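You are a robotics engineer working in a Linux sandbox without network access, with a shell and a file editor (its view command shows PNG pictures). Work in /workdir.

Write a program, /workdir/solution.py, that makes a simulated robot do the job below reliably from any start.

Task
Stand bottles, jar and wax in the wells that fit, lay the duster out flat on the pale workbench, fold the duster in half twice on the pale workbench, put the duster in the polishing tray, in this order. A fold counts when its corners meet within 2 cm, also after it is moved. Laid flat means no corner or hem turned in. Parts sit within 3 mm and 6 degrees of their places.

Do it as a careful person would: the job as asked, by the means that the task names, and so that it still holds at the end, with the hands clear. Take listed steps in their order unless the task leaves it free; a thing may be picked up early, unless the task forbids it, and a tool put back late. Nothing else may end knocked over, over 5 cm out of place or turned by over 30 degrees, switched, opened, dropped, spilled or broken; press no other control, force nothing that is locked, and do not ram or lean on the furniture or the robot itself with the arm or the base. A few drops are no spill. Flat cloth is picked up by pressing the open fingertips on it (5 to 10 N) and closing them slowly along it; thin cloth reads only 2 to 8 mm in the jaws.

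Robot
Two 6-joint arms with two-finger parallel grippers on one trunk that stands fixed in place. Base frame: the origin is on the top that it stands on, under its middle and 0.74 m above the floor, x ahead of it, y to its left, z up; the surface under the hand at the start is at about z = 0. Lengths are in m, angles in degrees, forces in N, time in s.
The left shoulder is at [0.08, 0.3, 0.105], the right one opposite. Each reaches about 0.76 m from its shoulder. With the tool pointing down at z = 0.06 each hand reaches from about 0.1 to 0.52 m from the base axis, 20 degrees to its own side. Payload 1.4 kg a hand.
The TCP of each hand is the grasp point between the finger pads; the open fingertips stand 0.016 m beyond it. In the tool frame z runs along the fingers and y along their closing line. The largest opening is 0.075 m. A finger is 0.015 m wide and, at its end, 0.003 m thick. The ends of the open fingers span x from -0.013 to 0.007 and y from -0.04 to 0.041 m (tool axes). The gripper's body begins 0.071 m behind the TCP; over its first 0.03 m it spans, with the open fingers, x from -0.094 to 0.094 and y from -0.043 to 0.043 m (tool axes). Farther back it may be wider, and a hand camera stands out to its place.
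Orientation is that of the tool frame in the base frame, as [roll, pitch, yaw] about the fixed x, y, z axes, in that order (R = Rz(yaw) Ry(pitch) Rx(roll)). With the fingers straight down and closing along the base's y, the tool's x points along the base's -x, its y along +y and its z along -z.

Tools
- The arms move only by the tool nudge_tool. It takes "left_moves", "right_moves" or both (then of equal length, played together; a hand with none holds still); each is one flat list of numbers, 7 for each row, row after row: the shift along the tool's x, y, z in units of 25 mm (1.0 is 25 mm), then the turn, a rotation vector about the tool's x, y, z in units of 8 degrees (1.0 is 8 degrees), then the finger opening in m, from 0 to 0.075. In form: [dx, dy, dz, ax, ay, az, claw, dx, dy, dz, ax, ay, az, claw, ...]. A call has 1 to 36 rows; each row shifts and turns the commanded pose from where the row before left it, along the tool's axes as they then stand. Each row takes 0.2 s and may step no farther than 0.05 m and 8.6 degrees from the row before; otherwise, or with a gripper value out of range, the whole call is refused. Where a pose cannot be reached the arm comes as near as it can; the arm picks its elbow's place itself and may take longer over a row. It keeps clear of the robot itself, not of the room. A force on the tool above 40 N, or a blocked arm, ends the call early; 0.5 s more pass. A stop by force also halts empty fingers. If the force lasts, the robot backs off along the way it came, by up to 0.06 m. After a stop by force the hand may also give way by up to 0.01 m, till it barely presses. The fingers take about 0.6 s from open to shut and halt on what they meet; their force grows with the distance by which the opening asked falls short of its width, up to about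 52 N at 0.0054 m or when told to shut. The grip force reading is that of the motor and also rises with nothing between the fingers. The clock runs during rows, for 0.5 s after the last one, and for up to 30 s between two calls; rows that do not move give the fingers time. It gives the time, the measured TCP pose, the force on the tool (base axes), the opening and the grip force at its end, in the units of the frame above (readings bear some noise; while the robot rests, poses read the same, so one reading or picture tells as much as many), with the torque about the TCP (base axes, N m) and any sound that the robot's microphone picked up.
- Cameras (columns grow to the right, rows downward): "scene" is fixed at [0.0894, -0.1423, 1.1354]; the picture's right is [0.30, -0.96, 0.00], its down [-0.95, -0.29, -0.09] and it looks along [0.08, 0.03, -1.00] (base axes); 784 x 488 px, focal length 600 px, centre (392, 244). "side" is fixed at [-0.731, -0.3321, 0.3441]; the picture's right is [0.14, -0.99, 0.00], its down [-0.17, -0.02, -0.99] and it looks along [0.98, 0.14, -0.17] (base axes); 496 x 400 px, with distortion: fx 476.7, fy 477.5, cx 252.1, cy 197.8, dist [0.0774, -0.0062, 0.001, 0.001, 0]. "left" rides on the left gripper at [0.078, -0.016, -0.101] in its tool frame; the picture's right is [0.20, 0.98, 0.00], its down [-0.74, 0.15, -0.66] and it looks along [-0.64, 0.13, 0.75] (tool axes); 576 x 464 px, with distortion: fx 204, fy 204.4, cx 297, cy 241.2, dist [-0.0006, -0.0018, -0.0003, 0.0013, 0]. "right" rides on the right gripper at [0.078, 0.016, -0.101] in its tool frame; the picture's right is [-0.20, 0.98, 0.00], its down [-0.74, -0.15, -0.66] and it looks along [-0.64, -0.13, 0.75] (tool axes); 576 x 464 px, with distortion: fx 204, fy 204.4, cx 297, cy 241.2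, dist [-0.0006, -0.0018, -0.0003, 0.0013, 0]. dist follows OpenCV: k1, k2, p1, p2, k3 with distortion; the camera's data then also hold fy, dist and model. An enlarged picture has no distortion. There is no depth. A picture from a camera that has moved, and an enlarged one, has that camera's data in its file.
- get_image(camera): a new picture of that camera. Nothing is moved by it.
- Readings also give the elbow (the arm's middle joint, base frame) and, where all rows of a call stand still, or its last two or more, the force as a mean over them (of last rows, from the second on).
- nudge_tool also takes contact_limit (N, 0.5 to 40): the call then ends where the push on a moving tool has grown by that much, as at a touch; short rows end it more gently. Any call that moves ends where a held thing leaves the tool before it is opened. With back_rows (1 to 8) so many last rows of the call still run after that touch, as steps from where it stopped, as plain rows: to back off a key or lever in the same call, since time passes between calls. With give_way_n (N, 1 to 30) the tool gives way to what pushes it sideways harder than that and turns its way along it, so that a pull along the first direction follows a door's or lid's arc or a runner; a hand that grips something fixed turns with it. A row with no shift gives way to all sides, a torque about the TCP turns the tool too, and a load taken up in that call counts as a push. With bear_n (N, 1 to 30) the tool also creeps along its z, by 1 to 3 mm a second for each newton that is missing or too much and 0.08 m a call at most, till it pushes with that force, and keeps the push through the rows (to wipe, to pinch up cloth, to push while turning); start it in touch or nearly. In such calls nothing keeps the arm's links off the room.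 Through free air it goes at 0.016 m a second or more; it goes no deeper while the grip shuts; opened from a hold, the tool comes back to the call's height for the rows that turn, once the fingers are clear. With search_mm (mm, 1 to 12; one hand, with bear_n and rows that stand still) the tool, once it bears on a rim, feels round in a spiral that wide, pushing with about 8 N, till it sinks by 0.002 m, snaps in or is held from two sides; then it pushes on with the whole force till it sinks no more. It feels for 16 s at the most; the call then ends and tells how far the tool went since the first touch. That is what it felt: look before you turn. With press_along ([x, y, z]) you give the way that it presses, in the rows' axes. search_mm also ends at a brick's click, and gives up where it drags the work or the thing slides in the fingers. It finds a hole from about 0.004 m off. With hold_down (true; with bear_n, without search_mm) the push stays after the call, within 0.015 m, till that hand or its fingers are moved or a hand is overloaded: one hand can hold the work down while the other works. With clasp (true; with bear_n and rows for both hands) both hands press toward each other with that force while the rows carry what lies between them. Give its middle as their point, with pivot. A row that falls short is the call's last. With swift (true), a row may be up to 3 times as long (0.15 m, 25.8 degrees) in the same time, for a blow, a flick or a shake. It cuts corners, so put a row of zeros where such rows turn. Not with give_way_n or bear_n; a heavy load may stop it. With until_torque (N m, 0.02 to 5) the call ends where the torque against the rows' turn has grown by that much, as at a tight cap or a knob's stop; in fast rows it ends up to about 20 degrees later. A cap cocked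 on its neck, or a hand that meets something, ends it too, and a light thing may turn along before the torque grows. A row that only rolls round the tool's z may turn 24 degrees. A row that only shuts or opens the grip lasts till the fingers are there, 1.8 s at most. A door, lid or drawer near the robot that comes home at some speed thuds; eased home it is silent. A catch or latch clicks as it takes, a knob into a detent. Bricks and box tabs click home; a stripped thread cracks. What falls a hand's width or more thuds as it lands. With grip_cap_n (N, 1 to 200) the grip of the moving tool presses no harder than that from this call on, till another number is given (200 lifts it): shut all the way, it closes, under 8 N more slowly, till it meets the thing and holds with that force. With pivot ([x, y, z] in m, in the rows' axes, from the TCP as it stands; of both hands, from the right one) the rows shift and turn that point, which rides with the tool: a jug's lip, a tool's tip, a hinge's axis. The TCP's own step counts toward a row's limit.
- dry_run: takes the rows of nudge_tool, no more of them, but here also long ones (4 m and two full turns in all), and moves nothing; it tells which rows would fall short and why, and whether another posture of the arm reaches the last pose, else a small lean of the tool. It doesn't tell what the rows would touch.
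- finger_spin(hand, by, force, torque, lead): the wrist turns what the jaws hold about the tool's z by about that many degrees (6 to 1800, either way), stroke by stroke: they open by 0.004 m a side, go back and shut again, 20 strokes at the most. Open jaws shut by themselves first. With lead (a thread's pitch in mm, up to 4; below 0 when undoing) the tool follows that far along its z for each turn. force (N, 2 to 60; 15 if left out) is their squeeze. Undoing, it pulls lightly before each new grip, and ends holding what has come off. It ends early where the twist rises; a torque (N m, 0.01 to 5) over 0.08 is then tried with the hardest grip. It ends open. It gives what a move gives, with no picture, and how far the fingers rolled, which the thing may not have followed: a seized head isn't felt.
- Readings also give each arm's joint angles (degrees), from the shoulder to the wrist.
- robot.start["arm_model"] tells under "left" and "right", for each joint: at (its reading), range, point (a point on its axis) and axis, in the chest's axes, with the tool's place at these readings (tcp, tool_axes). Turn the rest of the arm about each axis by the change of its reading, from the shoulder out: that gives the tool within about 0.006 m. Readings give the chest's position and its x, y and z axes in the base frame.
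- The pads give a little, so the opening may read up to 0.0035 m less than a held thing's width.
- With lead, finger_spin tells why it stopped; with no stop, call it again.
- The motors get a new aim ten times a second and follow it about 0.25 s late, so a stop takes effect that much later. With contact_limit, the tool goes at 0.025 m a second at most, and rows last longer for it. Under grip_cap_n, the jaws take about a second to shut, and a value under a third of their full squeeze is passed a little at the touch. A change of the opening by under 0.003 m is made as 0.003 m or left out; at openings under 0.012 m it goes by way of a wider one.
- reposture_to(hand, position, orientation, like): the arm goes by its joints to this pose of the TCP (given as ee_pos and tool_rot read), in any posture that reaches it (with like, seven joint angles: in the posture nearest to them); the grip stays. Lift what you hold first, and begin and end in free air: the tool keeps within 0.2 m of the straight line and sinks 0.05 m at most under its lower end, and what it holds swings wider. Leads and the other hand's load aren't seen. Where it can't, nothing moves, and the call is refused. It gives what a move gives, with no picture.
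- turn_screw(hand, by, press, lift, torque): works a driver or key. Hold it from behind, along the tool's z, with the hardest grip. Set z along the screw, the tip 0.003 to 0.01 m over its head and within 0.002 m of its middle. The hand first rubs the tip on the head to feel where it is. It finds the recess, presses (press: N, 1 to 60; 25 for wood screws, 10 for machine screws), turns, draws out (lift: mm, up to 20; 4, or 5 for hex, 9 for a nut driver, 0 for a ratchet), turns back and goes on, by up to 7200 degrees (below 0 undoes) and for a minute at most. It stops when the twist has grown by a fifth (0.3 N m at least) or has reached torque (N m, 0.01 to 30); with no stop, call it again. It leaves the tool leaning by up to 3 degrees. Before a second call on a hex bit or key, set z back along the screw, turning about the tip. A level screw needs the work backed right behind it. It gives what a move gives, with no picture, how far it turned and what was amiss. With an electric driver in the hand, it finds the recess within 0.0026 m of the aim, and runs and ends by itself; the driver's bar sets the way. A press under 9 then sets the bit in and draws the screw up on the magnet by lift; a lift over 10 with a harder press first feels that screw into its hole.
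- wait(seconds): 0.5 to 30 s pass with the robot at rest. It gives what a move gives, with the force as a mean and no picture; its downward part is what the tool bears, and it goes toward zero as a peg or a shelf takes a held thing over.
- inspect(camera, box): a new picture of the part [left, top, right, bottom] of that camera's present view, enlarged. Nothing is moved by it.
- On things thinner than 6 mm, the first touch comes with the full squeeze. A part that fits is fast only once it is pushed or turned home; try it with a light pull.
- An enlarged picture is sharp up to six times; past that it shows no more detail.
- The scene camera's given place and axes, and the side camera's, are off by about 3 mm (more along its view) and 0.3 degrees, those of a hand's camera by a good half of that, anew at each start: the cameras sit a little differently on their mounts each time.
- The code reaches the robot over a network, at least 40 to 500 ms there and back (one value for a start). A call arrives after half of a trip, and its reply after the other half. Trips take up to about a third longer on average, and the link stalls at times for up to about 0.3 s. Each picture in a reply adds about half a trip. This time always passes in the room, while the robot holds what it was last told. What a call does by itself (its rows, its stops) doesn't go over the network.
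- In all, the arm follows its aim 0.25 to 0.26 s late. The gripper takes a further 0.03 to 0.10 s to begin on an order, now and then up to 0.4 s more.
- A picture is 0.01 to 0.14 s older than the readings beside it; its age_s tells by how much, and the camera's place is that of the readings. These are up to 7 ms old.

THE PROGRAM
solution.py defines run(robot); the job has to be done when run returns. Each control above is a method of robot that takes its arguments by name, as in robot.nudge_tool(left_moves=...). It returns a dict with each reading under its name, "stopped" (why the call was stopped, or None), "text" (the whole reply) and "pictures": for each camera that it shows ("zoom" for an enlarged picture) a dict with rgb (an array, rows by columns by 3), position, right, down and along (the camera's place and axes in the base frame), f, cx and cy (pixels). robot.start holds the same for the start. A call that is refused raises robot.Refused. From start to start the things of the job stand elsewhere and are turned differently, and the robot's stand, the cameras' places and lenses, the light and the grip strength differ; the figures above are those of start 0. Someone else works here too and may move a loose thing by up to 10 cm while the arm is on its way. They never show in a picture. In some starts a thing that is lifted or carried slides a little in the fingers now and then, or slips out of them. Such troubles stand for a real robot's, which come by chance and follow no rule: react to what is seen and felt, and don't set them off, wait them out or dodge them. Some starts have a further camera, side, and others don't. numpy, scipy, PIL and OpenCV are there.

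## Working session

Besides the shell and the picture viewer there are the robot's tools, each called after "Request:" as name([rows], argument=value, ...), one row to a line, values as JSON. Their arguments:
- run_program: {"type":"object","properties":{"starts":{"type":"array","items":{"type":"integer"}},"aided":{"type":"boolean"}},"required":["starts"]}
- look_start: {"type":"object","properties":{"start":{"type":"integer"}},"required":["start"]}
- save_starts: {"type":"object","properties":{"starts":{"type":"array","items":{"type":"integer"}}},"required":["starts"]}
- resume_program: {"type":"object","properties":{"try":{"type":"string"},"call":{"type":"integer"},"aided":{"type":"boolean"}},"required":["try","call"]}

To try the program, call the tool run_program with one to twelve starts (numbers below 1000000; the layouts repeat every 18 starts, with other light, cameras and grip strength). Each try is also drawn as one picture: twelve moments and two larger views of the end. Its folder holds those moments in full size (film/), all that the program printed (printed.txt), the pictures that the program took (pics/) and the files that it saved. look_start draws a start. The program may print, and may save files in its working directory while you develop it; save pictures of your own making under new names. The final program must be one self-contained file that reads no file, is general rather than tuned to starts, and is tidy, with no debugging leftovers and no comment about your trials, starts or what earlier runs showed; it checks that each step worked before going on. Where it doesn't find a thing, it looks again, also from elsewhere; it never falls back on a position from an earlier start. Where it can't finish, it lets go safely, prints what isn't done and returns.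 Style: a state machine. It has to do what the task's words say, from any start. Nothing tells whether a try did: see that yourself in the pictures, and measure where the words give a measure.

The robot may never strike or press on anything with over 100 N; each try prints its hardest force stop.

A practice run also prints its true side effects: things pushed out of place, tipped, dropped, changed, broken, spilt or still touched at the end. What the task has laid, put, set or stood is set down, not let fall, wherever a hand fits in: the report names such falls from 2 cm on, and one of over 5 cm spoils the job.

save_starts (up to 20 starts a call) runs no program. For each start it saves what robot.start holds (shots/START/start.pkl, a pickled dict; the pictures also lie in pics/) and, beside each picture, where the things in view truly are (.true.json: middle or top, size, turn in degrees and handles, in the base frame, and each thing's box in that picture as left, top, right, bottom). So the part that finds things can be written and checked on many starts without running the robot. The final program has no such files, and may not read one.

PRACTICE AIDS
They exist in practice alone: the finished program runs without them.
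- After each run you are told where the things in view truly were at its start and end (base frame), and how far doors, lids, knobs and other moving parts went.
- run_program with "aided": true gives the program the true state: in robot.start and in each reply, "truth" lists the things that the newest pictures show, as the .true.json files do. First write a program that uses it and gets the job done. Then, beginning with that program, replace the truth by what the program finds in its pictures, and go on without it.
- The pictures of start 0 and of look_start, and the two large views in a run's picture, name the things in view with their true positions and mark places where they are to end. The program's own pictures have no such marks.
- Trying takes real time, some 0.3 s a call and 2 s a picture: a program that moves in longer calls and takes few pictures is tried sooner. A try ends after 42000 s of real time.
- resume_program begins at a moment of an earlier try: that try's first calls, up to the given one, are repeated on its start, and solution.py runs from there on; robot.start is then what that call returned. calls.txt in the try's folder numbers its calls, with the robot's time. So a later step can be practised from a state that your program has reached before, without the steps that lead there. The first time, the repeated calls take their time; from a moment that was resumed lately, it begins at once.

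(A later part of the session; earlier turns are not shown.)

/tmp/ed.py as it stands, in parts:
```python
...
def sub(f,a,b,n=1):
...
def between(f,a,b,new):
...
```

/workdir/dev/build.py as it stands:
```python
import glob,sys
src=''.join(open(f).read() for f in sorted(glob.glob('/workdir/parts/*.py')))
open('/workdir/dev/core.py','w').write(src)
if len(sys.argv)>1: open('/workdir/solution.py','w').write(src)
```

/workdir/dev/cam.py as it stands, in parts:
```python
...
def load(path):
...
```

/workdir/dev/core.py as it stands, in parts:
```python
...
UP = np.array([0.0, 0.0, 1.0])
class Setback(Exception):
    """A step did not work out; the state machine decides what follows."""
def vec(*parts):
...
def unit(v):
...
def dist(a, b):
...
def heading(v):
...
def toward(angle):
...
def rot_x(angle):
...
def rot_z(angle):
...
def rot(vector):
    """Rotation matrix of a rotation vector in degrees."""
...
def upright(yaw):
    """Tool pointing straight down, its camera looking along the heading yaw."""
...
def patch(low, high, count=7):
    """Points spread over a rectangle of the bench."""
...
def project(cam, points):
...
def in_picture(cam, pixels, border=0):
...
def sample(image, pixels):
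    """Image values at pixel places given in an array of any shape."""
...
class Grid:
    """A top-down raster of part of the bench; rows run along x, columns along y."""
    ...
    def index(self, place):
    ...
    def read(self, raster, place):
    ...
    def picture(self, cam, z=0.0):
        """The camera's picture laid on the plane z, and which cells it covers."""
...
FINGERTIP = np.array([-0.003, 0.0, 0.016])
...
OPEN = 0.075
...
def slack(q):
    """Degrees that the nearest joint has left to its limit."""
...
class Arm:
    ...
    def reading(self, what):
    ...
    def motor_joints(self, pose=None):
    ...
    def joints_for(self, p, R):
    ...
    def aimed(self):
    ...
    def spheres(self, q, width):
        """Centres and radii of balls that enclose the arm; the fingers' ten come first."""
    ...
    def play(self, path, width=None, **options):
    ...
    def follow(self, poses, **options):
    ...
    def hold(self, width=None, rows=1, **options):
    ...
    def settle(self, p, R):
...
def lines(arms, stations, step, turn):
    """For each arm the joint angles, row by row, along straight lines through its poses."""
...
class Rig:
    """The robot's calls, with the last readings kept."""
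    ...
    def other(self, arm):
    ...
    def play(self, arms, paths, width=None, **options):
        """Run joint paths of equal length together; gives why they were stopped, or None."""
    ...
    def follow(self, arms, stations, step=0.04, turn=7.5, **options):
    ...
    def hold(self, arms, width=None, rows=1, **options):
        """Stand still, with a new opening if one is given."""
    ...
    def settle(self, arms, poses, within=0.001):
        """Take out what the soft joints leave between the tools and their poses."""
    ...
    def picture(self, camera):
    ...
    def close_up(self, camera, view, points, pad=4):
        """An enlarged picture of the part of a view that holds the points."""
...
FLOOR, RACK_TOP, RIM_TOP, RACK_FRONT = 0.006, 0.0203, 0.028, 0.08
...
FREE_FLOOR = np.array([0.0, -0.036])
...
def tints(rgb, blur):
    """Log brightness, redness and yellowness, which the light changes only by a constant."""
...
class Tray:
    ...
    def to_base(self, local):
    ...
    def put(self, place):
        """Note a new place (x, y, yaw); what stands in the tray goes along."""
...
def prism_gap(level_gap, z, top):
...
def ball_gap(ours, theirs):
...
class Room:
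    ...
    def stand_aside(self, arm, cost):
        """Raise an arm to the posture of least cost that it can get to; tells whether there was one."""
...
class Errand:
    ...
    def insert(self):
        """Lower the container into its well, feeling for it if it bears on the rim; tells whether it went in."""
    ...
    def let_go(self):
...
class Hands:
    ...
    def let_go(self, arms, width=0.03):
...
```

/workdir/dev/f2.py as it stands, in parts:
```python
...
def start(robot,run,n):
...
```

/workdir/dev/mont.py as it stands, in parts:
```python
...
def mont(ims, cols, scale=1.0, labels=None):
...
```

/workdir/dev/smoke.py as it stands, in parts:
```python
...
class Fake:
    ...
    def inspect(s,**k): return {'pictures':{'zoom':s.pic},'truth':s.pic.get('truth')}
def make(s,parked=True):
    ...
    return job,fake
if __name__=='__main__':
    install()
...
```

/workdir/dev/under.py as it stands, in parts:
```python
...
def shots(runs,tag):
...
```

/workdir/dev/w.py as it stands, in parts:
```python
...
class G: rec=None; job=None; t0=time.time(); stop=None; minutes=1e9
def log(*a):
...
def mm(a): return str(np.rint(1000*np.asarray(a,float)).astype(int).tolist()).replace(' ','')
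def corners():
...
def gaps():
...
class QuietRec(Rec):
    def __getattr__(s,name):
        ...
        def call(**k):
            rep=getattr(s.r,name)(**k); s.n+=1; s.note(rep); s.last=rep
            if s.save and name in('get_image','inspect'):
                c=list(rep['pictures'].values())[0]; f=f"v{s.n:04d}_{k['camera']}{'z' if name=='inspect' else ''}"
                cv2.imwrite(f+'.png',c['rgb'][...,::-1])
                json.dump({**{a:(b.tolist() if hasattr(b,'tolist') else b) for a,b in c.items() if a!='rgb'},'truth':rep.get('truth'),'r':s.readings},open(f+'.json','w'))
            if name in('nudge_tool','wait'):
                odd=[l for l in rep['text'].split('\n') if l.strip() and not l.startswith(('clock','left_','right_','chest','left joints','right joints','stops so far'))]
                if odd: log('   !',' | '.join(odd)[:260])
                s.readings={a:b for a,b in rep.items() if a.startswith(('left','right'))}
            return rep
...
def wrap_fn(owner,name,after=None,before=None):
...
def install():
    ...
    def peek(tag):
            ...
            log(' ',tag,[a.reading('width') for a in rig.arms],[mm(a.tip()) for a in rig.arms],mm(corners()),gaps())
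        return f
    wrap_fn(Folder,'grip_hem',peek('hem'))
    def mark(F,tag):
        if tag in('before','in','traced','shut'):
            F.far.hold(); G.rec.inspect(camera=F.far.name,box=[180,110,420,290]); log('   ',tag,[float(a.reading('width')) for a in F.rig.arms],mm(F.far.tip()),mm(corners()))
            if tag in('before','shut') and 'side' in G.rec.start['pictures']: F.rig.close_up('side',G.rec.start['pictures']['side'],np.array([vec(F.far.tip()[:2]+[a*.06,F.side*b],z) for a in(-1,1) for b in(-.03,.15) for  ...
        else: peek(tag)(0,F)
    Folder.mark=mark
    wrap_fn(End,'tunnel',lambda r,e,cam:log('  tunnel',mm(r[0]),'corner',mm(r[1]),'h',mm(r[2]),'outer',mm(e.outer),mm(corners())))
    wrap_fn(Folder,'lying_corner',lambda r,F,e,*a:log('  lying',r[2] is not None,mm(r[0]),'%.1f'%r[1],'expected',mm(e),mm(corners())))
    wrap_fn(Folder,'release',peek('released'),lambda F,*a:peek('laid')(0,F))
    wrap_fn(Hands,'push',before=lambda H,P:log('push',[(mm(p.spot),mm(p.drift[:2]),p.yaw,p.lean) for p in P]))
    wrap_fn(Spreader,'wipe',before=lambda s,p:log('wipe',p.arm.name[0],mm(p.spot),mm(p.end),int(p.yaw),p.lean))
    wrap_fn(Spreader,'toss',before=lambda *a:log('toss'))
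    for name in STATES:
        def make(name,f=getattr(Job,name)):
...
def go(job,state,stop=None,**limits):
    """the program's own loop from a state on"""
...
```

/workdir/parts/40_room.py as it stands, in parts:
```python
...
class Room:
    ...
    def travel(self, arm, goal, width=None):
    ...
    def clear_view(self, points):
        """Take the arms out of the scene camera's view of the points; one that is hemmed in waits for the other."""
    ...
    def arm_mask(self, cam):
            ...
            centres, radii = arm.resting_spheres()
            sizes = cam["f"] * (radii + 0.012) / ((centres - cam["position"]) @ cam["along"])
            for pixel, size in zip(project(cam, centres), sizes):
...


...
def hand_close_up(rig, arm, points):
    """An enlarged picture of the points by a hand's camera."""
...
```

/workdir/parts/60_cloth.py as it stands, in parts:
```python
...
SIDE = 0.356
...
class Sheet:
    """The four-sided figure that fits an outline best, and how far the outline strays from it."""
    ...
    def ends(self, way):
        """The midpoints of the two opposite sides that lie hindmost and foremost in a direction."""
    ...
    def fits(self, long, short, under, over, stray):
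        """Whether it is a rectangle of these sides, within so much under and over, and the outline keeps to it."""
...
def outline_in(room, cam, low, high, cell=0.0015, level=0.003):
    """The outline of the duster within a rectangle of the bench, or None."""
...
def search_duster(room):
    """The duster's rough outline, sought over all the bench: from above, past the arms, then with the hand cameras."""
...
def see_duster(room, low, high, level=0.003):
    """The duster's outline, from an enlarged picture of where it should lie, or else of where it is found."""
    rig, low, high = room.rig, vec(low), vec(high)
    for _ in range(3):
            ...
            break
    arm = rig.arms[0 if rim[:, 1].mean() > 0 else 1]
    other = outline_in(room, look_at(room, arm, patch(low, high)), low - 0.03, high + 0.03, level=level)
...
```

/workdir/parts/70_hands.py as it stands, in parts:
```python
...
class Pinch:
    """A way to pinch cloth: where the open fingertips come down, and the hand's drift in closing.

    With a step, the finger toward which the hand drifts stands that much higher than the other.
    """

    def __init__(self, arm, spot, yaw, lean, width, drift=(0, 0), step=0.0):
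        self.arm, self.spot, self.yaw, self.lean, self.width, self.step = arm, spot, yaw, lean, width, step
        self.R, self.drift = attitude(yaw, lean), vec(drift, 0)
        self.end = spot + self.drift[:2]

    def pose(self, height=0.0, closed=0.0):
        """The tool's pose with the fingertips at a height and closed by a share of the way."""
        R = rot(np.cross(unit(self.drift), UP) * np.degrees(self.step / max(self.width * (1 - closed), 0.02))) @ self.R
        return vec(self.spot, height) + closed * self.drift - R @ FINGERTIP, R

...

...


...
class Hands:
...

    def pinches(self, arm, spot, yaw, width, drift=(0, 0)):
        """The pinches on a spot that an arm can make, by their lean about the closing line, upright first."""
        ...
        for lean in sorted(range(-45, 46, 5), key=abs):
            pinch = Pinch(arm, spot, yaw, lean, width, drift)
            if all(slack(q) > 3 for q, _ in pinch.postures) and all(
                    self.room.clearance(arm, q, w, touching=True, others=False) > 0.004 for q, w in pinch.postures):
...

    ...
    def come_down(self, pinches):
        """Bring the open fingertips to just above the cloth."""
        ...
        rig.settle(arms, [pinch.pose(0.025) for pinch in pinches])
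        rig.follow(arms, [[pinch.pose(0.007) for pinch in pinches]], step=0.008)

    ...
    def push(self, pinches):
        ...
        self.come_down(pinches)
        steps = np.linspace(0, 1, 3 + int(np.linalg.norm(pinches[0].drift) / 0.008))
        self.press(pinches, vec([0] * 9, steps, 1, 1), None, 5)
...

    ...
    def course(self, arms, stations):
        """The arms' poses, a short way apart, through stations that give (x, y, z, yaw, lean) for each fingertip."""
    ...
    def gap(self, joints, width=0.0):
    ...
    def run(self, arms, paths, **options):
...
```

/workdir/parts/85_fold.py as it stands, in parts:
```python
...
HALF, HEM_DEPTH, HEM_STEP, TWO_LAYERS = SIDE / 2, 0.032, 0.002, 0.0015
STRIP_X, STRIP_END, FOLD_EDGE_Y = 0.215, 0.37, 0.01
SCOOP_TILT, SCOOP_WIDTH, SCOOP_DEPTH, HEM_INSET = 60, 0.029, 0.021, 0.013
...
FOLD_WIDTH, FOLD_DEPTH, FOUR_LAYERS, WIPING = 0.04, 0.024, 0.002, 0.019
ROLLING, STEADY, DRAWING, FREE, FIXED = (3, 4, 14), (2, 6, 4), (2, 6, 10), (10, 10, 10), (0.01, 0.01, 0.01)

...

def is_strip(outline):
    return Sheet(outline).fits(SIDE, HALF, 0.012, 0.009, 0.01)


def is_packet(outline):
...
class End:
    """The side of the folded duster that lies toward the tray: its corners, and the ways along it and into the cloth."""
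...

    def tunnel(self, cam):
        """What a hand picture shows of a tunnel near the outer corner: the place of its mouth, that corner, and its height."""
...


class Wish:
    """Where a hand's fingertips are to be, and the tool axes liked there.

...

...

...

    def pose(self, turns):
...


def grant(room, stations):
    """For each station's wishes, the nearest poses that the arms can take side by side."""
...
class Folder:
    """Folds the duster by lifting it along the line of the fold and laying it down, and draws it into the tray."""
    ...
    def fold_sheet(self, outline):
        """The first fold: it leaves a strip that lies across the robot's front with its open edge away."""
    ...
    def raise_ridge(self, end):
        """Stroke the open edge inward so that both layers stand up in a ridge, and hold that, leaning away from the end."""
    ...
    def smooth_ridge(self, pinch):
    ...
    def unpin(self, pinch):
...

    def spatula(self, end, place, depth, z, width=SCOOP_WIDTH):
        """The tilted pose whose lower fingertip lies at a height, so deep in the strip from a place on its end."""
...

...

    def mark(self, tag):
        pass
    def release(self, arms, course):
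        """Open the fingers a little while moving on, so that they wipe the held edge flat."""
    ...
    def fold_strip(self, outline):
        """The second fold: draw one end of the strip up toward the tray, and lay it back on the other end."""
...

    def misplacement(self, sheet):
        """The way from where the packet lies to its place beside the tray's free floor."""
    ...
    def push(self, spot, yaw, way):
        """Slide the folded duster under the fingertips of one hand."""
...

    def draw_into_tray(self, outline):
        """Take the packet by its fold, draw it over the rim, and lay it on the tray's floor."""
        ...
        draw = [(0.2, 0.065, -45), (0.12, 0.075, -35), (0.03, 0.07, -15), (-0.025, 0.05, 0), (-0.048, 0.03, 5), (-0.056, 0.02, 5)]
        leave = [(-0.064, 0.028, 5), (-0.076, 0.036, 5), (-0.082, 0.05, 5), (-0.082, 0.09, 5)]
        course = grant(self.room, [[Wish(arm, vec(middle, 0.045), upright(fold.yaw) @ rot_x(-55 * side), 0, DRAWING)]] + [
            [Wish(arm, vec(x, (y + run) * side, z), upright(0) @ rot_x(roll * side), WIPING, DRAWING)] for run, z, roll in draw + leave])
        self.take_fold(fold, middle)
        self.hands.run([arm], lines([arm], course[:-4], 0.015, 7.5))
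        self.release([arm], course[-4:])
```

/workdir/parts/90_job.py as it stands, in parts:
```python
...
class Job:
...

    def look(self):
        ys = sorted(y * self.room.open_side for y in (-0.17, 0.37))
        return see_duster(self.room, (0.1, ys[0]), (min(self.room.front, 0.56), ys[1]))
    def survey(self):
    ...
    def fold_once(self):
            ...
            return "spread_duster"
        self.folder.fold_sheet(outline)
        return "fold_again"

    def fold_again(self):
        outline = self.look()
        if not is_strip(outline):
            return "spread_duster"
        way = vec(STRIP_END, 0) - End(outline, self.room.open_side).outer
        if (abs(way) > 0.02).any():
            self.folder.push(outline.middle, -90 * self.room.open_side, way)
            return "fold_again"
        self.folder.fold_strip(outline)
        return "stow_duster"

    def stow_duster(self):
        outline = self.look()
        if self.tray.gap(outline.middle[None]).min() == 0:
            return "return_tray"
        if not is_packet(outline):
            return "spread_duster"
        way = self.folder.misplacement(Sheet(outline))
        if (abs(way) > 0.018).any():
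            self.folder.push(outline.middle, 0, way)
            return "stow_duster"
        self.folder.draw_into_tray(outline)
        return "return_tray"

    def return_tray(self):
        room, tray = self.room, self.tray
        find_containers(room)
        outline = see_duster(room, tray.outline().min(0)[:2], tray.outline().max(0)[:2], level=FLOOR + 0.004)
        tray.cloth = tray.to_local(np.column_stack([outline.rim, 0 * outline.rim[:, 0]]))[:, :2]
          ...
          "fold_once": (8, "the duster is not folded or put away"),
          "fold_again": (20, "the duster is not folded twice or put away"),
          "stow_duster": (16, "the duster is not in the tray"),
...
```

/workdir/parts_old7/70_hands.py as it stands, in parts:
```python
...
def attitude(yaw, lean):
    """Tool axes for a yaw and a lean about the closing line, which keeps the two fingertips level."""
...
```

View /workdir/view/m.png

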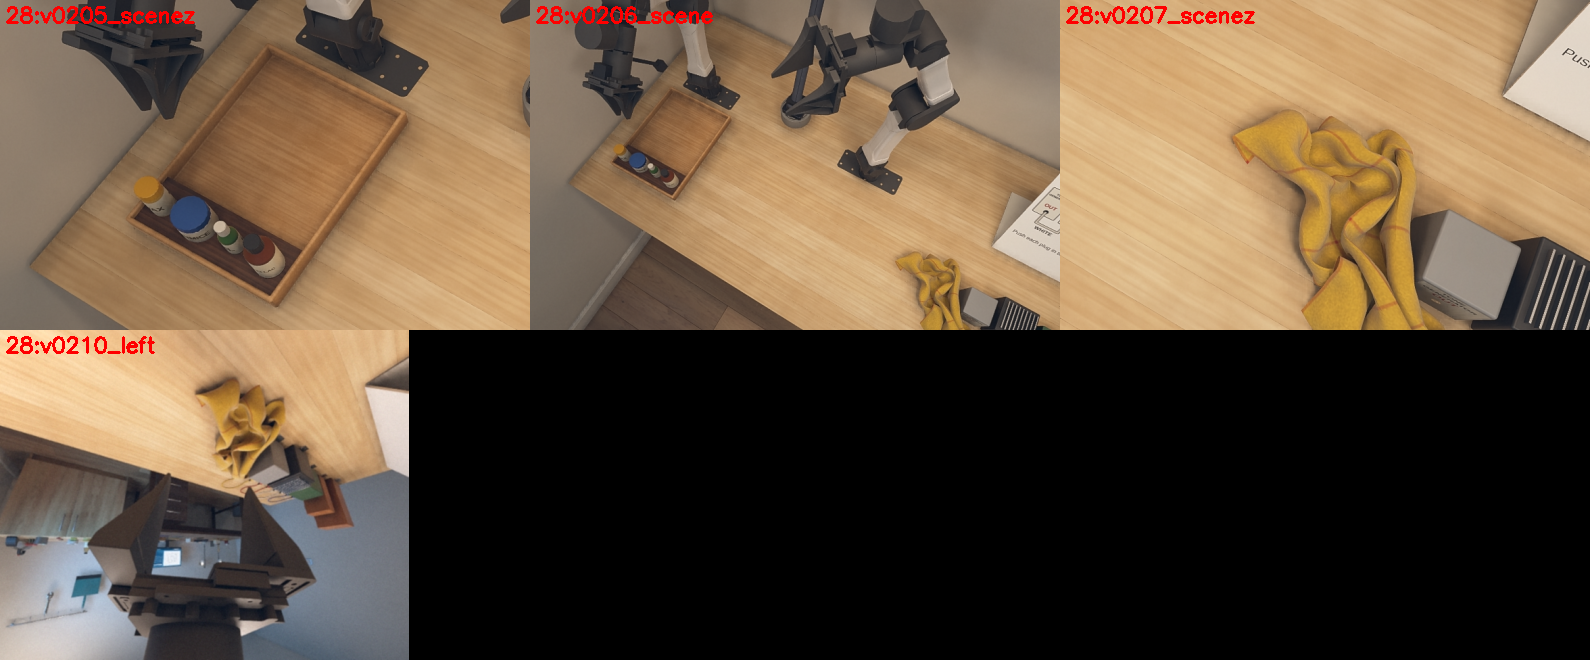

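```bash
cd /workdir; python3 - <<'E'
import sys; sys.path.insert(0,'/workdir/dev')
from w import *
from mont import *
import re
ims=[];labs=[]
for s,n in((23,363),(23,374),(19,453),(20,330),(21,342),(25,495),(26,378),(28,442),(32,414)):
    f=glob.glob(f'runs/120_start{s}/v{n:04d}_scenez.png')[0]; cam=load(f); C=np.array([t for t in cam['truth'] if t['name']=='duster'][0]['own_corners'])
    C=C[np.argsort(C[:,1])]
    for c in(C[:2],C[2:]):
        m=c[:,:2].max(0) if c is not None and c[0,1]>0.1 else vec(c[:,0].max(),c[:,1].min())
        sg=1 if c[0,1]>0.1 else -1
        g=Grid(m-[0.06,0.06 if sg>0 else 0.015],m+[0.015,0.015 if sg>0 else 0.06],0.0005); rgb,_=g.picture(cam,0.003); ims.append(rgb[::-1,::-1,::-1].copy()); labs.append(f'{s} z{int(1000*c[:,2].max())} g{int(1000*dist(*c))}')
cv2.imwrite('view/m.png',mont(ims,9,1,labs))
E
```

```text
(no output)
```

View /workdir/view/m.png

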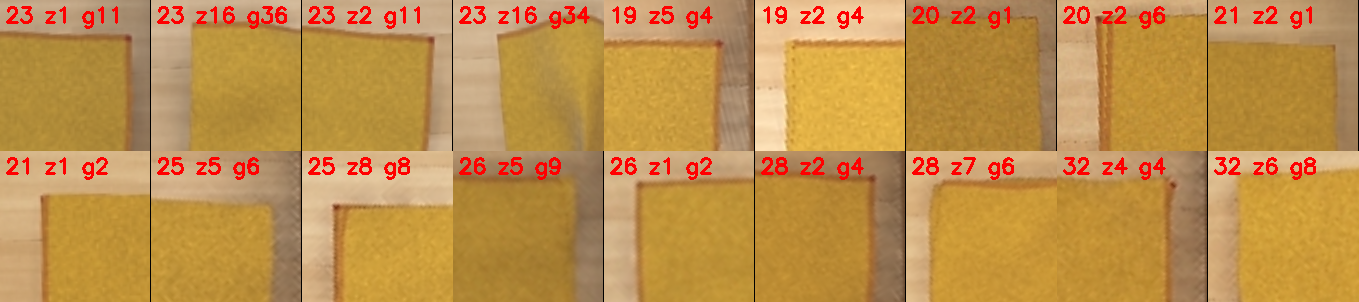

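```bash
cd /workdir; cat dev/ed.py; cat > /tmp/e1.py <<'E'
import sys; sys.path.insert(0,'/workdir/dev')
from ed import *
f='/workdir/parts/85_fold.py'
between(f,'STRIP_X, STRIP_END','ROLLING, STEADY','''STRIP_X, STRIP_END, FOLD_EDGE_Y = 0.215, (0.35, 0.05), 0.03
SCOOP_TILT, BITE_TILT, SCOOP_WIDTH, SCOOP_DEPTH, HEM_INSET = 69, 60, 0.04, 0.021, 0.013
RIDGE_DEPTH, RIDGE_LEAN, SCOOP_INSET, JAMMED = 0.067, 44, 0.006, 0.005
FOLD_DEPTH, FOUR_LAYERS, WIPING = 0.026, 0.002, 0.019
''')
between(f,'    def tunnel(self, cam):','class Wish:','''    def wall(self):
        """Points of the upright plane through the end, near the outer corner: by their inset, then by their height."""
        feet = self.outer - np.arange(-0.012, 0.1, 0.0005)[:, None] * self.along
        return np.dstack(np.broadcast_arrays(feet[:, :1], feet[:, 1:], np.arange(-0.028, 0.04, 0.0005)))

    def tunnel(self, cam):
        """What a hand picture shows of a tunnel near the outer corner: the place of its mouth, that corner, and its height."""
        wall = self.wall()
        heights, yellow = wall[0, :, 2], tints(sample(cam["rgb"], project(cam, wall)), 1.0)[2]
        wood, weave = np.median(yellow[:10]), np.median(yellow[-80:, -30:])
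        cloth = ndimage.binary_opening(yellow - np.minimum.accumulate(yellow, 1) > (weave - wood) / 4, np.ones((3, 1)))
        span = np.flatnonzero(cloth[:, heights < 0.03].any(1) & (yellow > (weave + wood) / 2).any(1))
        if len(span) < 100:
            return self.outer, self.outer, 0.0
        edge = ndimage.uniform_filter1d(ndimage.median_filter(heights[cloth[span].argmax(1)], 7), 11)
        sides = np.array([np.minimum.accumulate(edge), np.minimum.accumulate(edge[::-1])[::-1]])
        clear = edge - sides.max(0)
        k = int(np.median(np.flatnonzero(clear >= 0.6 * clear.max())))
        level, places = sides[:, k].min(), wall[span[[k, 0]], 0, :2]
        return *(places + (level - 0.001) * (places - cam["position"][:2]) / (cam["position"][2] - level)), clear.max()

    def floor(self, tip):
        """Points of the bench below a raised corner and before it: by their inset, then by their way back."""
        insets, back = np.meshgrid(np.arange(0, 0.016, 0.0005), np.arange(0.008, 0.055, 0.0005), indexing="ij")
        return vec(tip[:2], 0.002) - insets[..., None] * vec(self.along, 0) - back[..., None] * vec(self.inward, 0)

    def layer_left(self, cam, tip):
        """Whether a hand picture shows cloth on the bench below the raised corner."""
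        yellow = tints(sample(cam["rgb"], project(cam, self.floor(tip))), 1.0)[2]
        return (yellow[:, :20] > np.percentile(yellow[:, -20:], 90) + 0.08).mean() > 0.3


''')
between(f,'    def spatula(self','    def mark(self','''    def spatula(self, end, place, depth, z, width=SCOOP_WIDTH, tilt=SCOOP_TILT):
        """The tilted pose whose lower fingertip lies at a height, so deep in the cloth from a place on its end."""
        R = upright(end.yaw) @ rot_x(-tilt * self.side)
        return vec(place + depth * end.inward, z) + np.sign(R[2, 1]) * R[:, 1] * width / 2 - R @ FINGERTIP, R

    def face(self, end, place):
        self.room.travel(self.far, self.far.joints_for(*self.spatula(end, place, -0.035, 0.03, tilt=BITE_TILT)), SCOOP_WIDTH)

    def stoop(self, end, place):
        """Bring the tilted hand's lower fingertip down to the bench, just short of the cloth."""
        low = self.spatula(end, place, -0.014, 0.0035)
        self.far.follow([self.spatula(end, place, -0.02, 0.014, tilt=BITE_TILT), low], step=0.012)
        self.far.settle(*low)

    def scoop(self, end):
        """Slip a finger under a ridge, smooth that again, slide the finger out to the open corner, and take both layers there."""
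        arm, ridge = self.far, self.raise_ridge(end)
        self.face(end, end.outer + 0.01 * end.along)
        mouth, corner, height = end.tunnel(hand_close_up(self.rig, arm, end.wall().reshape(-1, 3)))
        if height < 0.007:
            self.smooth_ridge(ridge)
            self.unpin(ridge)
            raise Setback("the corner's two layers did not stand up")
        self.stoop(end, mouth)
        arm.follow([self.spatula(end, mouth, 0.012, 0.0035)], step=0.006)
        self.smooth_ridge(ridge)
        place = corner + ((end.outer - corner) @ end.along - SCOOP_INSET - 0.006) * end.along
        arm.follow([self.spatula(end, place, SCOOP_DEPTH, 0.005)], step=0.004)
        self.mark("in")
        self.bite(end, place, SCOOP_DEPTH, 0.006, ridge)
        tip = arm.tip()
        if arm.reading("width") <= TWO_LAYERS or end.layer_left(hand_close_up(self.rig, arm, end.floor(tip).reshape(-1, 3)), tip):
            self.put_back(end, place, SCOOP_DEPTH)
            raise Setback("the fingers did not get both layers")

    def bite(self, end, place, depth, z, pin):
        """Close the tilted hand on its lower finger, take the pinning hand away, and lift a little."""
        arm, widths = self.far, vec(np.arange(SCOOP_WIDTH - 0.005, 0.0125, -0.005), 0, 0, 0)
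        tilts = np.interp(widths, (0.01, SCOOP_WIDTH), (BITE_TILT, SCOOP_TILT))
        arm.play([arm.joints_for(*self.spatula(end, place, depth, z + 0.17 * (SCOOP_WIDTH - width), width, tilt))
                  for width, tilt in zip(widths, tilts)], widths)
        arm.hold(rows=2, grip_cap_n=40)
        self.unpin(pin)
        arm.follow([self.spatula(end, place, depth, 0.03, 0, BITE_TILT)], step=0.01, grip_cap_n=200)
        arm.holding = True
        self.mark("shut")

    def put_back(self, end, place, depth):
        """Lay down what the tilted hand holds, and draw its finger out."""
        arm = self.far
        arm.follow([self.spatula(end, place, depth, 0.008, 0, BITE_TILT)], step=0.01)
        arm.follow([self.spatula(end, place, depth, 0.005, 0.02, BITE_TILT)] * 3, width=0.02)
        arm.follow([self.spatula(end, place, *at, 0.02, BITE_TILT) for at in ((-0.02, 0.005), (-0.03, 0.05))], step=0.01)
        arm.holding = False

''')
between(f,'    def misplacement(self','    def draw_into_tray','''    def align(self, outline, anchor, goal, yaw, lead):
        """Slide the folded duster under one hand until it lies square with a point of it at a goal; tells whether it had to.

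        The hand presses up to a lead ahead of the middle, so that it draws the cloth more than it pushes it.
        """
        skew = End(outline, self.side).yaw
        if abs(goal - anchor).max() < 0.015 and abs(skew) < 6:
            return False
        spot = outline.middle + [0, np.clip(0.4 * (goal - anchor)[1], -lead, lead)]
        way = goal + rot_z(-skew)[:2, :2] @ (spot - anchor) - spot
        pinch = next(self.hands.pinches(self.near, spot, yaw + skew, OPEN, way, -skew), None)
        if pinch is None:
            raise Setback("the folded duster is out of reach")
        self.hands.push([pinch])
        return True

    def align_strip(self, outline):
        return self.align(outline, End(outline, self.side).outer, vec(STRIP_END) * [1, self.side], -90 * self.side, 0.07)

    def align_packet(self, outline):
        """Bring the packet's fold beside the tray's free floor."""
        goal = vec(self.room.tray.to_base(vec(FREE_FLOOR, 0))[0], FOLD_EDGE_Y * self.side)
        return self.align(outline, Sheet(outline).ends(vec(0, self.side))[0], goal, 0, 0.0)

    def take_fold(self, fold, middle):
        """Hold the packet down with one hand, and saw a finger of the other in under the middle of its fold."""
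        arm, pin = self.far, Pinch(self.near, middle + 0.075 * fold.inward, fold.yaw - 90 * self.side, RIDGE_LEAN, OPEN)
        self.hands.come_down([pin])
        self.pin([(pin, OPEN)] * 6)
        self.face(fold, middle + 0.035 * fold.along)
        self.stoop(fold, middle + 0.035 * fold.along)
        sawing = [(0.035, -0.014)] * 4 + [(0.035, -0.006), (-0.03, 0.009), (0.025, 0.022), (0, FOLD_DEPTH + 0.004), (0, FOLD_DEPTH)]
        arm.follow([self.spatula(fold, middle + aside * fold.along, depth, 0.002) for aside, depth in sawing], step=0.008,
                   bear_n=3, press_along=(arm.aimed()[1].T @ -UP).tolist())
        self.mark("in")
        self.bite(fold, middle, FOLD_DEPTH, 0.004, pin)
        if arm.reading("width") <= FOUR_LAYERS:
            self.put_back(fold, middle, FOLD_DEPTH)
            raise Setback("the fingers did not get all four layers")

''')
between(f,'        leave = [(-0.064, 0.028','        course = grant(self.room, [[Wish(arm, vec(middle','''        leave = [(-0.058, 0.045, 5), (-0.06, 0.09, 5)]
''')
sub(f,'''rot_x(roll * side), WIPING, DRAWING)] for run, z, roll in draw + leave])''','''rot_x(roll * side), 0.035, DRAWING)] for run, z, roll in draw + leave])''')
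sub(f,'''        self.hands.run([arm], lines([arm], course[:-4], 0.015, 7.5))
        self.release([arm], course[-4:])''','''        self.hands.run([arm], lines([arm], course[:-2], 0.015, 7.5))
        self.mark("drawn")
        arm.hold(0.035, 3)
        arm.holding = False
        self.rig.follow([arm], course[-2:], step=0.015)''')
sub(f,'''def is_strip(outline):
    return Sheet(outline).fits(SIDE, HALF, 0.012, 0.009, 0.01)
''','''def is_strip(outline, rumpled=0.0):
    return Sheet(outline).fits(SIDE, HALF, 0.012 + rumpled, 0.007 + rumpled / 4, 0.009 + rumpled / 2)
''')
f='/workdir/parts/70_hands.py'
sub(f,'''    With a step, the finger toward which the hand drifts stands that much higher than the other.
''','''    With a step, the finger toward which the hand drifts stands that much higher than the other. With a twist, the
    hand turns about the vertical as it drifts.
''')
sub(f,'''drift=(0, 0), step=0.0):
        self.arm, self.spot, self.yaw, self.lean, self.width, self.step = arm, spot, yaw, lean, width, step
        self.R, self.drift = attitude(yaw, lean), vec(drift, 0)''','''drift=(0, 0), step=0.0, twist=0.0):
        self.arm, self.spot, self.yaw, self.lean, self.width = arm, spot, yaw, lean, width
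        self.R, self.drift, self.step, self.twist = attitude(yaw, lean), vec(drift, 0), step, twist''')
sub(f,'''        R = rot(np.cross(unit(self.drift), UP) * np.degrees(self.step / max(self.width * (1 - closed), 0.02))) @ self.R
''','''        roll = np.degrees(self.step / max(self.width * (1 - closed), 0.02))
        R = rot_z(closed * self.twist) @ rot(roll * np.cross(unit(self.drift), UP)) @ self.R
''')
sub(f,'def pinches(self, arm, spot, yaw, width, drift=(0, 0)):','def pinches(self, arm, spot, yaw, width, drift=(0, 0), twist=0.0):')
sub(f,'pinch = Pinch(arm, spot, yaw, lean, width, drift)\n','pinch = Pinch(arm, spot, yaw, lean, width, drift, twist=twist)\n')
sub(f,"rig.follow(arms, [[pinch.pose(0.007) for pinch in pinches]], step=0.008)","rig.follow(arms, [[pinch.pose(0.007) for pinch in pinches]], step=0.008, contact_limit=15)")
sub(f,"3 + int(np.linalg.norm(pinches[0].drift) / 0.008))","3 + int(max(np.linalg.norm(pinches[0].drift) / 0.008, abs(pinches[0].twist) / 2)))")
f='/workdir/parts/90_job.py'
between(f,'        self.folder.fold_sheet(outline)','    def return_tray','''        self.folder.fold_sheet(outline)
        return "check_strip"

    def check_strip(self):
        outline = self.look()
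        if not is_strip(outline):
            return "spread_duster"
        self.folder.align_strip(outline)
        return "fold_again"

    def fold_again(self):
        outline = self.look(0.06)
        if not is_strip(outline, 0.012):
            return "spread_duster"
        if self.folder.align_strip(outline):
            return "fold_again"
        self.folder.fold_strip(outline)
        return "stow_duster"

    def stow_duster(self):
        outline = self.look()
        if self.tray.gap(outline.middle[None]).min() == 0:
            return "return_tray"
        if not is_packet(outline):
            return "spread_duster"
        if self.folder.align_packet(outline):
            return "stow_duster"
        self.folder.draw_into_tray(outline)
        return "return_tray"

''')
sub(f,'''    def look(self):
        ys = sorted(y * self.room.open_side for y in (-0.17, 0.37))''','''    def look(self, aside=0.0):
        ys = sorted((y + aside) * self.room.open_side for y in (-0.17, 0.37))''')
sub(f,'''          "fold_again": (20,''','''          "check_strip": (12, "the duster is not folded twice or put away"),
          "fold_again": (20,''')
f='/workdir/parts/60_cloth.py'
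between(f,'    rig, low, high = room.rig, vec(low)','    arm = rig.arms[0 if rim','''    rig, low, high, points = room.rig, vec(low), vec(high), patch(low, high)
    for _ in range(3):
        room.clear_view(points)
        cam = rig.close_up("scene", rig.scene, patch(low - 0.03, high + 0.03))
        room.survey(cam)
        outline = outline_in(room, cam, low - 0.03, high + 0.03, level=level)
        if outline and outline.in_view.all():
            return outline
        rim = (outline or search_duster(room)).rim
        low, high = rim.min(0) - 0.04, rim.max(0) + 0.04
        points = np.column_stack([rim + 0.15 * (rim - rim.mean(0)), np.zeros(len(rim))])[::len(rim) // 60 + 1]
        if outline and not in_picture(rig.scene, project(rig.scene, points)).all():
            break
''')
f='/workdir/parts/40_room.py'
sub(f,'(radii + 0.012) / ((centres','(radii + 0.006) / ((centres')
E
python3 /tmp/e1.py && python3 dev/build.py && sed -n '/def see_duster/,$p' parts/60_cloth.py
```

```text
import re
def sub(f,a,b,n=1):
    p='/workdir/parts/'+f; t=open(p).read(); assert t.count(a)>=1,(f,a); assert n==0 or t.count(a)==n,(f,a,t.count(a)); open(p,'w').write(t.replace(a,b))
def between(f,a,b,new):
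    p='/workdir/parts/'+f; t=open(p).read(); i=t.index(a); j=t.index(b,i+1) if b else len(t); open(p,'w').write(t[:i]+new+t[j:])Traceback (most recent call last):
  File "/tmp/e1.py", line 4, in <module>
    between(f,'STRIP_X, STRIP_END','ROLLING, STEADY','''STRIP_X, STRIP_END, FOLD_EDGE_Y = 0.215, (0.35, 0.05), 0.03
    ~~~~~~~^^^^^^^^^^^^^^^^^^^^^^^^^^^^^^^^^^^^^^^^^^^^^^^^^^^^^^^^^^^^^^^^^^^^^^^^^^^^^^^^^^^^^^^^^^^^^^^^^^^^^^^^
    SCOOP_TILT, BITE_TILT, SCOOP_WIDTH, SCOOP_DEPTH, HEM_INSET = 69, 60, 0.04, 0.021, 0.013
    ^^^^^^^^^^^^^^^^^^^^^^^^^^^^^^^^^^^^^^^^^^^^^^^^^^^^^^^^^^^^^^^^^^^^^^^^^^^^^^^^^^^^^^^
    RIDGE_DEPTH, RIDGE_LEAN, SCOOP_INSET, JAMMED = 0.067, 44, 0.006, 0.005
    ^^^^^^^^^^^^^^^^^^^^^^^^^^^^^^^^^^^^^^^^^^^^^^^^^^^^^^^^^^^^^^^^^^^^^^
    FOLD_DEPTH, FOUR_LAYERS, WIPING = 0.026, 0.002, 0.019
    ^^^^^^^^^^^^^^^^^^^^^^^^^^^^^^^^^^^^^^^^^^^^^^^^^^^^^
    ''')
    ^^^^
  File "/workdir/dev/ed.py", line 5, in between
    p='/workdir/parts/'+f; t=open(p).read(); i=t.index(a); j=t.index(b,i+1) if b else len(t); open(p,'w').write(t[:i]+new+t[j:])
                             ~~~~^^^
FileNotFoundError: [Errno 2] No such file or directory: '/workdir/parts//workdir/parts/85_fold.py'
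```

```bash
cd /workdir; sed -i "s#'/workdir/parts/#'#" /tmp/e1.py; python3 /tmp/e1.py && python3 dev/build.py && sed -n '/def see_duster/,$p' parts/60_cloth.py
cat > /tmp/u.py <<'E'
from under import *
class E: pass
for lab,job,arm,cam,l in shots([f'120_start{s}' for s in(20,21,25,26,28)]+['123_start9'],'shut'):
    tip=arm.tip()
    if tip[0]<0.33: continue
    R=arm.pose()[1]; e=End.__new__(End); e.inward=unit(R[:2,2]); e.along=toward(heading(e.inward)-90*job.room.open_side)
    y=tints(sample(cam["rgb"], project(cam, e.floor(tip))), 1.0)[2]
    print(lab,e.layer_left(cam,tip),np.percentile(y[:,-20:],[50,90]),np.percentile(y[:,:20],[10,50,70,90]),in_picture(cam,project(cam,e.floor(tip))).mean())
E
dev/py /tmp/u.py
```

```text
def see_duster(room, low, high, level=0.003):
    """The duster's outline, from an enlarged picture of where it should lie, or else of where it is found."""
    rig, low, high, points = room.rig, vec(low), vec(high), patch(low, high)
    for _ in range(3):
        room.clear_view(points)
        cam = rig.close_up("scene", rig.scene, patch(low - 0.03, high + 0.03))
        room.survey(cam)
        outline = outline_in(room, cam, low - 0.03, high + 0.03, level=level)
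        if outline and outline.in_view.all():
            return outline
        rim = (outline or search_duster(room)).rim
        low, high = rim.min(0) - 0.04, rim.max(0) + 0.04
        points = np.column_stack([rim + 0.15 * (rim - rim.mean(0)), np.zeros(len(rim))])[::len(rim) // 60 + 1]
        if outline and not in_picture(rig.scene, project(rig.scene, points)).all():
            break
    arm = rig.arms[0 if rim[:, 1].mean() > 0 else 1]
    other = outline_in(room, look_at(room, arm, patch(low, high)), low - 0.03, high + 0.03, level=level)
    if other and (other.in_view.all() or not outline):
        return other
    if not outline:
        raise Setback("the duster is not to be seen")
    return outline
20:365 False [-0.006  0.277] [-0.228 -0.134 -0.06   0.044] 1.0
21:375 False [0.068 0.256] [0.051 0.083 0.105 0.14 ] 1.0
25:555 False [0.079 0.305] [-0.153  0.037  0.052  0.085] 1.0
26:411 True [0.067 0.245] [0.219 0.304 0.43  0.661] 1.0
26:449 False [0.052 0.268] [-0.102  0.044  0.067  0.388] 1.0
28:476 True [0.115 0.316] [0.438 0.457 0.466 0.48 ] 1.0
28:518 True [0.136 0.311] [0.397 0.451 0.462 0.478] 1.0
28:561 True [0.144 0.315] [0.46  0.481 0.49  0.597] 1.0
28:593 True [0.121 0.306] [0.356 0.451 0.459 0.469] 1.0
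28:633 True [0.147 0.312] [0.434 0.456 0.466 0.648] 1.0
28:664 True [0.124 0.305] [0.357 0.452 0.462 0.472] 1.0
9:443 False [0.097 0.248] [0.052 0.076 0.086 0.101] 1.0
```

```bash
cd /workdir; cat > /tmp/e2.py <<'E'
import sys; sys.path.insert(0,'/workdir/dev')
from ed import *
f='85_fold.py'
sub(f,'np.arange(0, 0.016, 0.0005), np.arange(0.008, 0.055, 0.0005)','np.arange(0, 0.05, 0.0005), np.arange(0.008, 0.06, 0.0005)')
sub(f,'(yellow[:, :20] > np.percentile(yellow[:, -20:], 90) + 0.08)','(yellow[:32, :20] > np.percentile(yellow[:, -20:], 85) + 0.08)')
E
python3 /tmp/e2.py; python3 dev/build.py; dev/py /tmp/u.py | cut -c1-40
cat > dev/reach.py <<'E'
"""offline reach check of fold 2 and transfer for both sides and rack directions"""
from smoke import *
class Stub:
    def __init__(s,m,size,turn):
        t=np.linspace(-.5,.5,120); a,b=size
        r=np.vstack([np.c_[t*a,0*t-b/2],np.c_[0*t+a/2,t*b],np.c_[-t*a,0*t+b/2],np.c_[0*t-a/2,-t*b]])
        s.rim=r@rot_z(turn)[:2,:2].T+m; s.middle=vec(m); s.in_view=np.ones(len(r),bool)
    def edge_from(s,p,i): return p
least=[]
def spy_on(room):
    def clear(arm,q,w):
        c,r=arm.spheres(q,w); x,y,z=c.T
        g=[prism_gap(np.maximum(np.hypot(x-t.foot[0],y-t.foot[1])-t.radius,0),z,t.foot[2]+t.height) for t in room.tray.containers]
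        return (np.min(g,0)-r).min(),(np.minimum(z,prism_gap(room.tray.gap(c),z,RIM_TOP))-r)[10:].min()
    play=getattr(Rig,'play0',Rig.play); Rig.play0=play
    def spy(rig,arms,paths,width=None,**k):
        for a,p in zip(arms,paths): least.extend(vec(clear(a,q,a.width),1,slack(q)/1000) for q in p[::2]+p[-1:])
        r=play(rig,arms,paths,width,**k)
        least.append(vec(1,1,ball_gap(*(a.spheres(a.motor_joints(a.aim),a.width) for a in rig.arms)),1)); return r
    Rig.play=spy
def attempt(job,f):
    for a in job.rig.arms: a.holding=False; job.room.stand_aside(a,lambda q:-abs(q[0]))
    least.clear()
    try: f(); return mm(np.min(least,0))
    except Setback as e: return str(e)
if __name__=='__main__':
  for st in(9,0):
    for yaw in(90,-90):
      job,fake=make(st); room=job.room; s=room.open_side; job.tray.put(vec(0.28,-0.285*s,yaw)); job.folder=F=Folder(job.hands); fake.thick=0.0026
      spy_on(room)
      gx=job.tray.to_base(vec(FREE_FLOOR,0))[0]; T=((0,0,0),(.015,.015,6),(-.015,-.015,-6),(.015,-.015,-6),(-.015,.015,6),(.015,-.015,6),(-.015,-.015,6))
      print(st,s,yaw,'gx %.3f'%gx,[attempt(job,lambda:F.draw_into_tray(Stub(vec(gx+dx,s*(FOLD_EDGE_Y+.089+dy)),(.178,.178),turn))) for dx,dy,turn in T])
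      fake.thick=0.0019; out=[]
      End.tunnel=lambda e,cam:(e.outer-0.05*e.along,e.outer,0.012); core.hand_close_up=lambda *a: None; End.layer_left=lambda *a:False
      for dx,dy,turn in T:
        o=Stub(vec(0,0),(.178,.356),turn); o=Stub(vec(STRIP_END)*[1,s]+[dx,dy*s]-End(o,s).outer,(.178,.356),turn)
        Folder.lying_corner=lambda F,e,*a:(e,0,o)
        out.append(attempt(job,lambda:F.fold_strip(o)))
      print('   fold',out)
      print('   align',[attempt(job,lambda:F.align_strip(Stub(vec(.29,.025*s),(.178,.356),t))) for t in(0,10,-10)],[attempt(job,lambda:F.align_packet(Stub(vec(.27,.01*s),(.178,.178),t))) for t in(0,10,-10)])
E
time dev/py dev/reach.py
```

```text
20:365 False [0.287 0.301] [-0.224 -0.13
21:375 False [0.338 0.353] [-0.052  0.07
25:555 False [0.315 0.325] [-0.165  0.33
26:411 True [0.273 0.286] [0.248 0.692 0
26:449 False [0.271 0.283] [0.029 0.322 
28:476 True [0.327 0.366] [-0.045  0.315
28:518 True [0.328 0.341] [0.204 0.368 0
28:561 True [0.325 0.356] [0.383 0.492 0
28:593 True [0.329 0.338] [0.323 0.45  0
28:633 True [0.327 0.342] [0.132 0.487 0
28:664 True [0.33  0.339] [-0.08   0.385
9:443 False [0.246 0.275] [-0.159  0.028
9 1 90 gx 0.316 ['[53,10,48,12]', '[48,10,48,12]', '[26,10,48,12]', '[47,10,48,12]', '[52,10,48,12]', '[47,10,48,12]', '[52,10,48,12]']
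   fold ['[43,12,28,6]', '[41,12,28,6]', '[39,12,28,6]', '[41,12,28,6]', '[44,12,28,6]', '[41,12,28,6]', '[44,12,28,6]']
   align ['[198,65,251,12]', '[196,77,254,13]', '[203,77,249,13]'] ['[161,77,228,13]', '[147,77,233,13]', '[158,77,224,13]']
9 1 -90 gx 0.244 ['[28,10,48,12]', '[20,10,48,12]', '[42,10,48,5]', '[25,10,48,11]', '[35,10,48,12]', '[-7,10,48,12]', '[15,10,48,12]']
   fold ['[16,12,28,6]', '[26,12,28,6]', '[7,12,28,6]', '[2,12,28,6]', '[33,12,28,6]', '[-3,12,28,6]', '[8,12,28,6]']
   align ['[171,65,251,12]', '[171,77,254,13]', '[173,77,249,13]'] ['[128,77,228,13]', '[134,77,233,13]', '[122,77,224,13]']
0 -1 90 gx 0.316 ['[49,10,48,12]', '[49,10,48,12]', '[48,10,48,12]', '[43,10,48,12]', '[26,10,48,12]', '[37,10,48,12]', '[15,10,48,12]']
   fold ['[25,12,28,6]', '[23,12,28,6]', '[26,12,28,6]', '[23,12,28,6]', '[26,12,28,6]', '[23,12,28,6]', '[26,12,28,6]']
   align ['[198,77,251,19]', '[203,77,249,13]', '[197,77,254,13]'] ['[157,77,228,13]', '[158,77,224,13]', '[143,77,233,13]']
0 -1 -90 gx 0.244 ['[29,10,48,12]', '[42,10,48,12]', '[16,10,48,12]', '[-6,10,48,12]', '[42,10,48,11]', '[32,10,48,11]', '[42,10,48,6]']
   fold ['[27,12,28,6]', '[36,12,28,6]', '[14,12,28,6]', '[-3,12,28,6]', '[41,12,28,6]', '[19,12,28,6]', '[23,12,28,6]']
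   align ['[180,77,251,19]', '[182,77,249,13]', '[179,77,254,13]'] ['[135,77,228,13]', '[126,77,224,13]', '[145,77,233,13]']
real	2m22.276s
user	2m21.895s
sys	0m0.487s
```

```bash
cd /workdir; sed -i 's/= 0.215, (0.35, 0.05), 0.03/= 0.215, (0.345, 0.07), 0.05/' parts/85_fold.py; python3 dev/build.py; grep -n "def start" -A8 dev/f2.py; python3 - <<'E'
import re
t=open('/workdir/dev/w.py').read()
t=t.replace("""            if odd: log('   !',' | '.join(odd)[:260])""","""            odd=[l for l in odd if 'hardest press' not in l]
                if odd: log('   !',' | '.join(odd)[:260])""")
i=t.index("    def mark(F,tag):"); j=t.index("    Folder.mark=mark")
t=t[:i]+'''    def mark(F,tag):
        if tag in('before','in','traced','shut'):
            F.far.hold(); G.rec.inspect(camera=F.far.name,box=[180,110,420,290]); C=corners(); k=np.argsort(np.linalg.norm(C-F.far.tip(),axis=1))[:2]
            log('   ',tag,[float(a.reading('width')) for a in F.rig.arms],mm(F.far.tip()),mm(C),'tool',mm((C[k]-F.far.tip())@F.far.pose()[1]),'d',mm(dist(*C[k])),max(gaps()))
            if tag in('before','shut') and 'side' in G.rec.start['pictures']: F.rig.close_up('side',G.rec.start['pictures']['side'],np.array([vec(F.far.tip()[:2]+[a*.06,F.side*b],z) for a in(-1,1) for b in(-.03,.15) for z in(0,.06)]))
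        else: peek(tag)(0,F)
'''+t[j:]
t=t.replace("    wrap_fn(Spreader,'toss'","    wrap_fn(Hands,'undo',before=lambda H,P:log('  undo',[float(p.arm.reading('width')) for p in P]))\n    wrap_fn(Hands,'clamp',before=lambda H,P,l:log('  stroked',[float(p.arm.reading('width')) for p in P],[mm(p.arm.tip()) for p in P]))\n    wrap_fn(Spreader,'toss'")
open('/workdir/dev/w.py','w').write(t)
E
grep -n "hardest" -B2 -A2 dev/w.py; grep -m2 hardest runs/120_start20/log.txt
cat > solution.py <<'E'
import sys; sys.path.insert(0,'/workdir/dev')
from w import *
import f2
def run(robot):
    job=f2.start(robot,'117_start9',400); job.folder.__init__(job.hands); F=job.folder
    for k in range(2):
        o=job.look()
        if F.align_packet(o): o=job.look()
        fold=End(o,F.side); middle=o.edge_from((fold.inner+fold.outer)/2,fold.inward)
        try: F.take_fold(fold,middle); F.put_back(fold,middle,FOLD_DEPTH)
        except Setback as e: log('XX',e); job.let_go()
    go(job,'stow_duster',stow_duster=3,return_tray=1,park_tray=0,spread_duster=0)
E
```

```text
41:def start(robot,run,n):
42-    job,name=load_job(robot,run,n); G.side={'side':load(glob.glob(f'/workdir/shots/{run.split("start")[1]}/pics/*side.png')[0])} if glob.glob(f'/workdir/shots/{run.split("start")[1]}/pics/*side.png') else {}
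43-    G.rec.start=dict(G.rec.start,pictures=dict(G.rec.start.get('pictures',{}),**G.side)); install(); return job
44-def lag(F,tag,at,pic=True):
45-    rig=F.rig; pts=np.array([vec(at[:2]+np.array([a*.03,b*.05]),z) for a in(-1,1) for b in(-1,1) for z in(0,0.045)])
46-    rig.close_up('side',G.side['side'],pts); C=corners(); o=np.argsort(C[:,1]); lo,hi=sorted(o[:2]),sorted(o[2:])
47-    log('   ',tag,'w',float(F.near.reading('width')),'z',mm(F.near.tip()[2]),'len',mm([C[0,1]-C[1,1],C[3,1]-C[2,1]]),'d',mm((C[0]-C[3])[:2]),mm((C[1]-C[2])[:2]))
48-def trial(F,spot,yaw,ends,force,z,pace=0.005):
49-    H,arm=F.hands,F.near; log('trial',mm(spot),ends,force,z); p=F.upright_pinch(arm,spot,yaw,OPEN)
23-            if name in('nudge_tool','wait'):
24-                odd=[l for l in rep['text'].split('\n') if l.strip() and not l.startswith(('clock','left_','right_','chest','left joints','right joints','stops so far'))]
25:                odd=[l for l in odd if 'hardest press' not in l]
26-                if odd: log('   !',' | '.join(odd)[:260])
27-                s.readings={a:b for a,b in rep.items() if a.startswith(('left','right'))}
```

Request:
resume_program(try="117_start9", call=400, aided=true)

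```text
start 9: the program ran to its end; ended at 864 s after 62 calls; force stops 0; side effects: none; picture: runs/124_start9/film.png
truly, at the start (base frame, m): polishing tray middle [0.243, -0.012, 0.014], turned 29.0 degrees; shellac bottle middle [0.284, 0.028, 0.054], turned 29.0 degrees; oil bottle middle [0.244, -0.119, 0.046], turned 29.0 degrees; pumice jar middle [0.323, -0.065, 0.034], turned 29.0 degrees; wax stick middle [0.201, -0.029, 0.044], turned 29.0 degrees; duster middle [0.294, 0.571, 0.017], its own corners [[0.241, 0.458, 0.001], [0.215, 0.587, 0.001], [0.411, 0.645, 0.001], [0.406, 0.59, 0.001]], 27% lying open; pale workbench top [0.16, 0.345, 0.0], turned -90.0 degrees; polishing tray top [0.26, -0.043, 0.006], turned 29.0 degrees
truly, at the end (base frame, m): polishing tray middle [0.279, -0.295, 0.014], turned 90.0 degrees; shellac bottle middle [0.162, -0.38, 0.054], turned 61.0 degrees; oil bottle middle [0.162, -0.325, 0.046], turned 78.0 degrees; pumice jar middle [0.162, -0.265, 0.034], turned 86.0 degrees; wax stick middle [0.162, -0.205, 0.044], turned 97.0 degrees; duster middle [0.309, 0.124, 0.005], its own corners [[0.399, 0.207, 0.001], [0.386, 0.191, 0.013], [0.395, 0.203, 0.003], [0.398, 0.197, 0.002]], 24% lying open; pale workbench top [0.16, 0.345, 0.0], turned -90.0 degrees; polishing tray top [0.315, -0.295, 0.006], turned 90.0 degrees
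```

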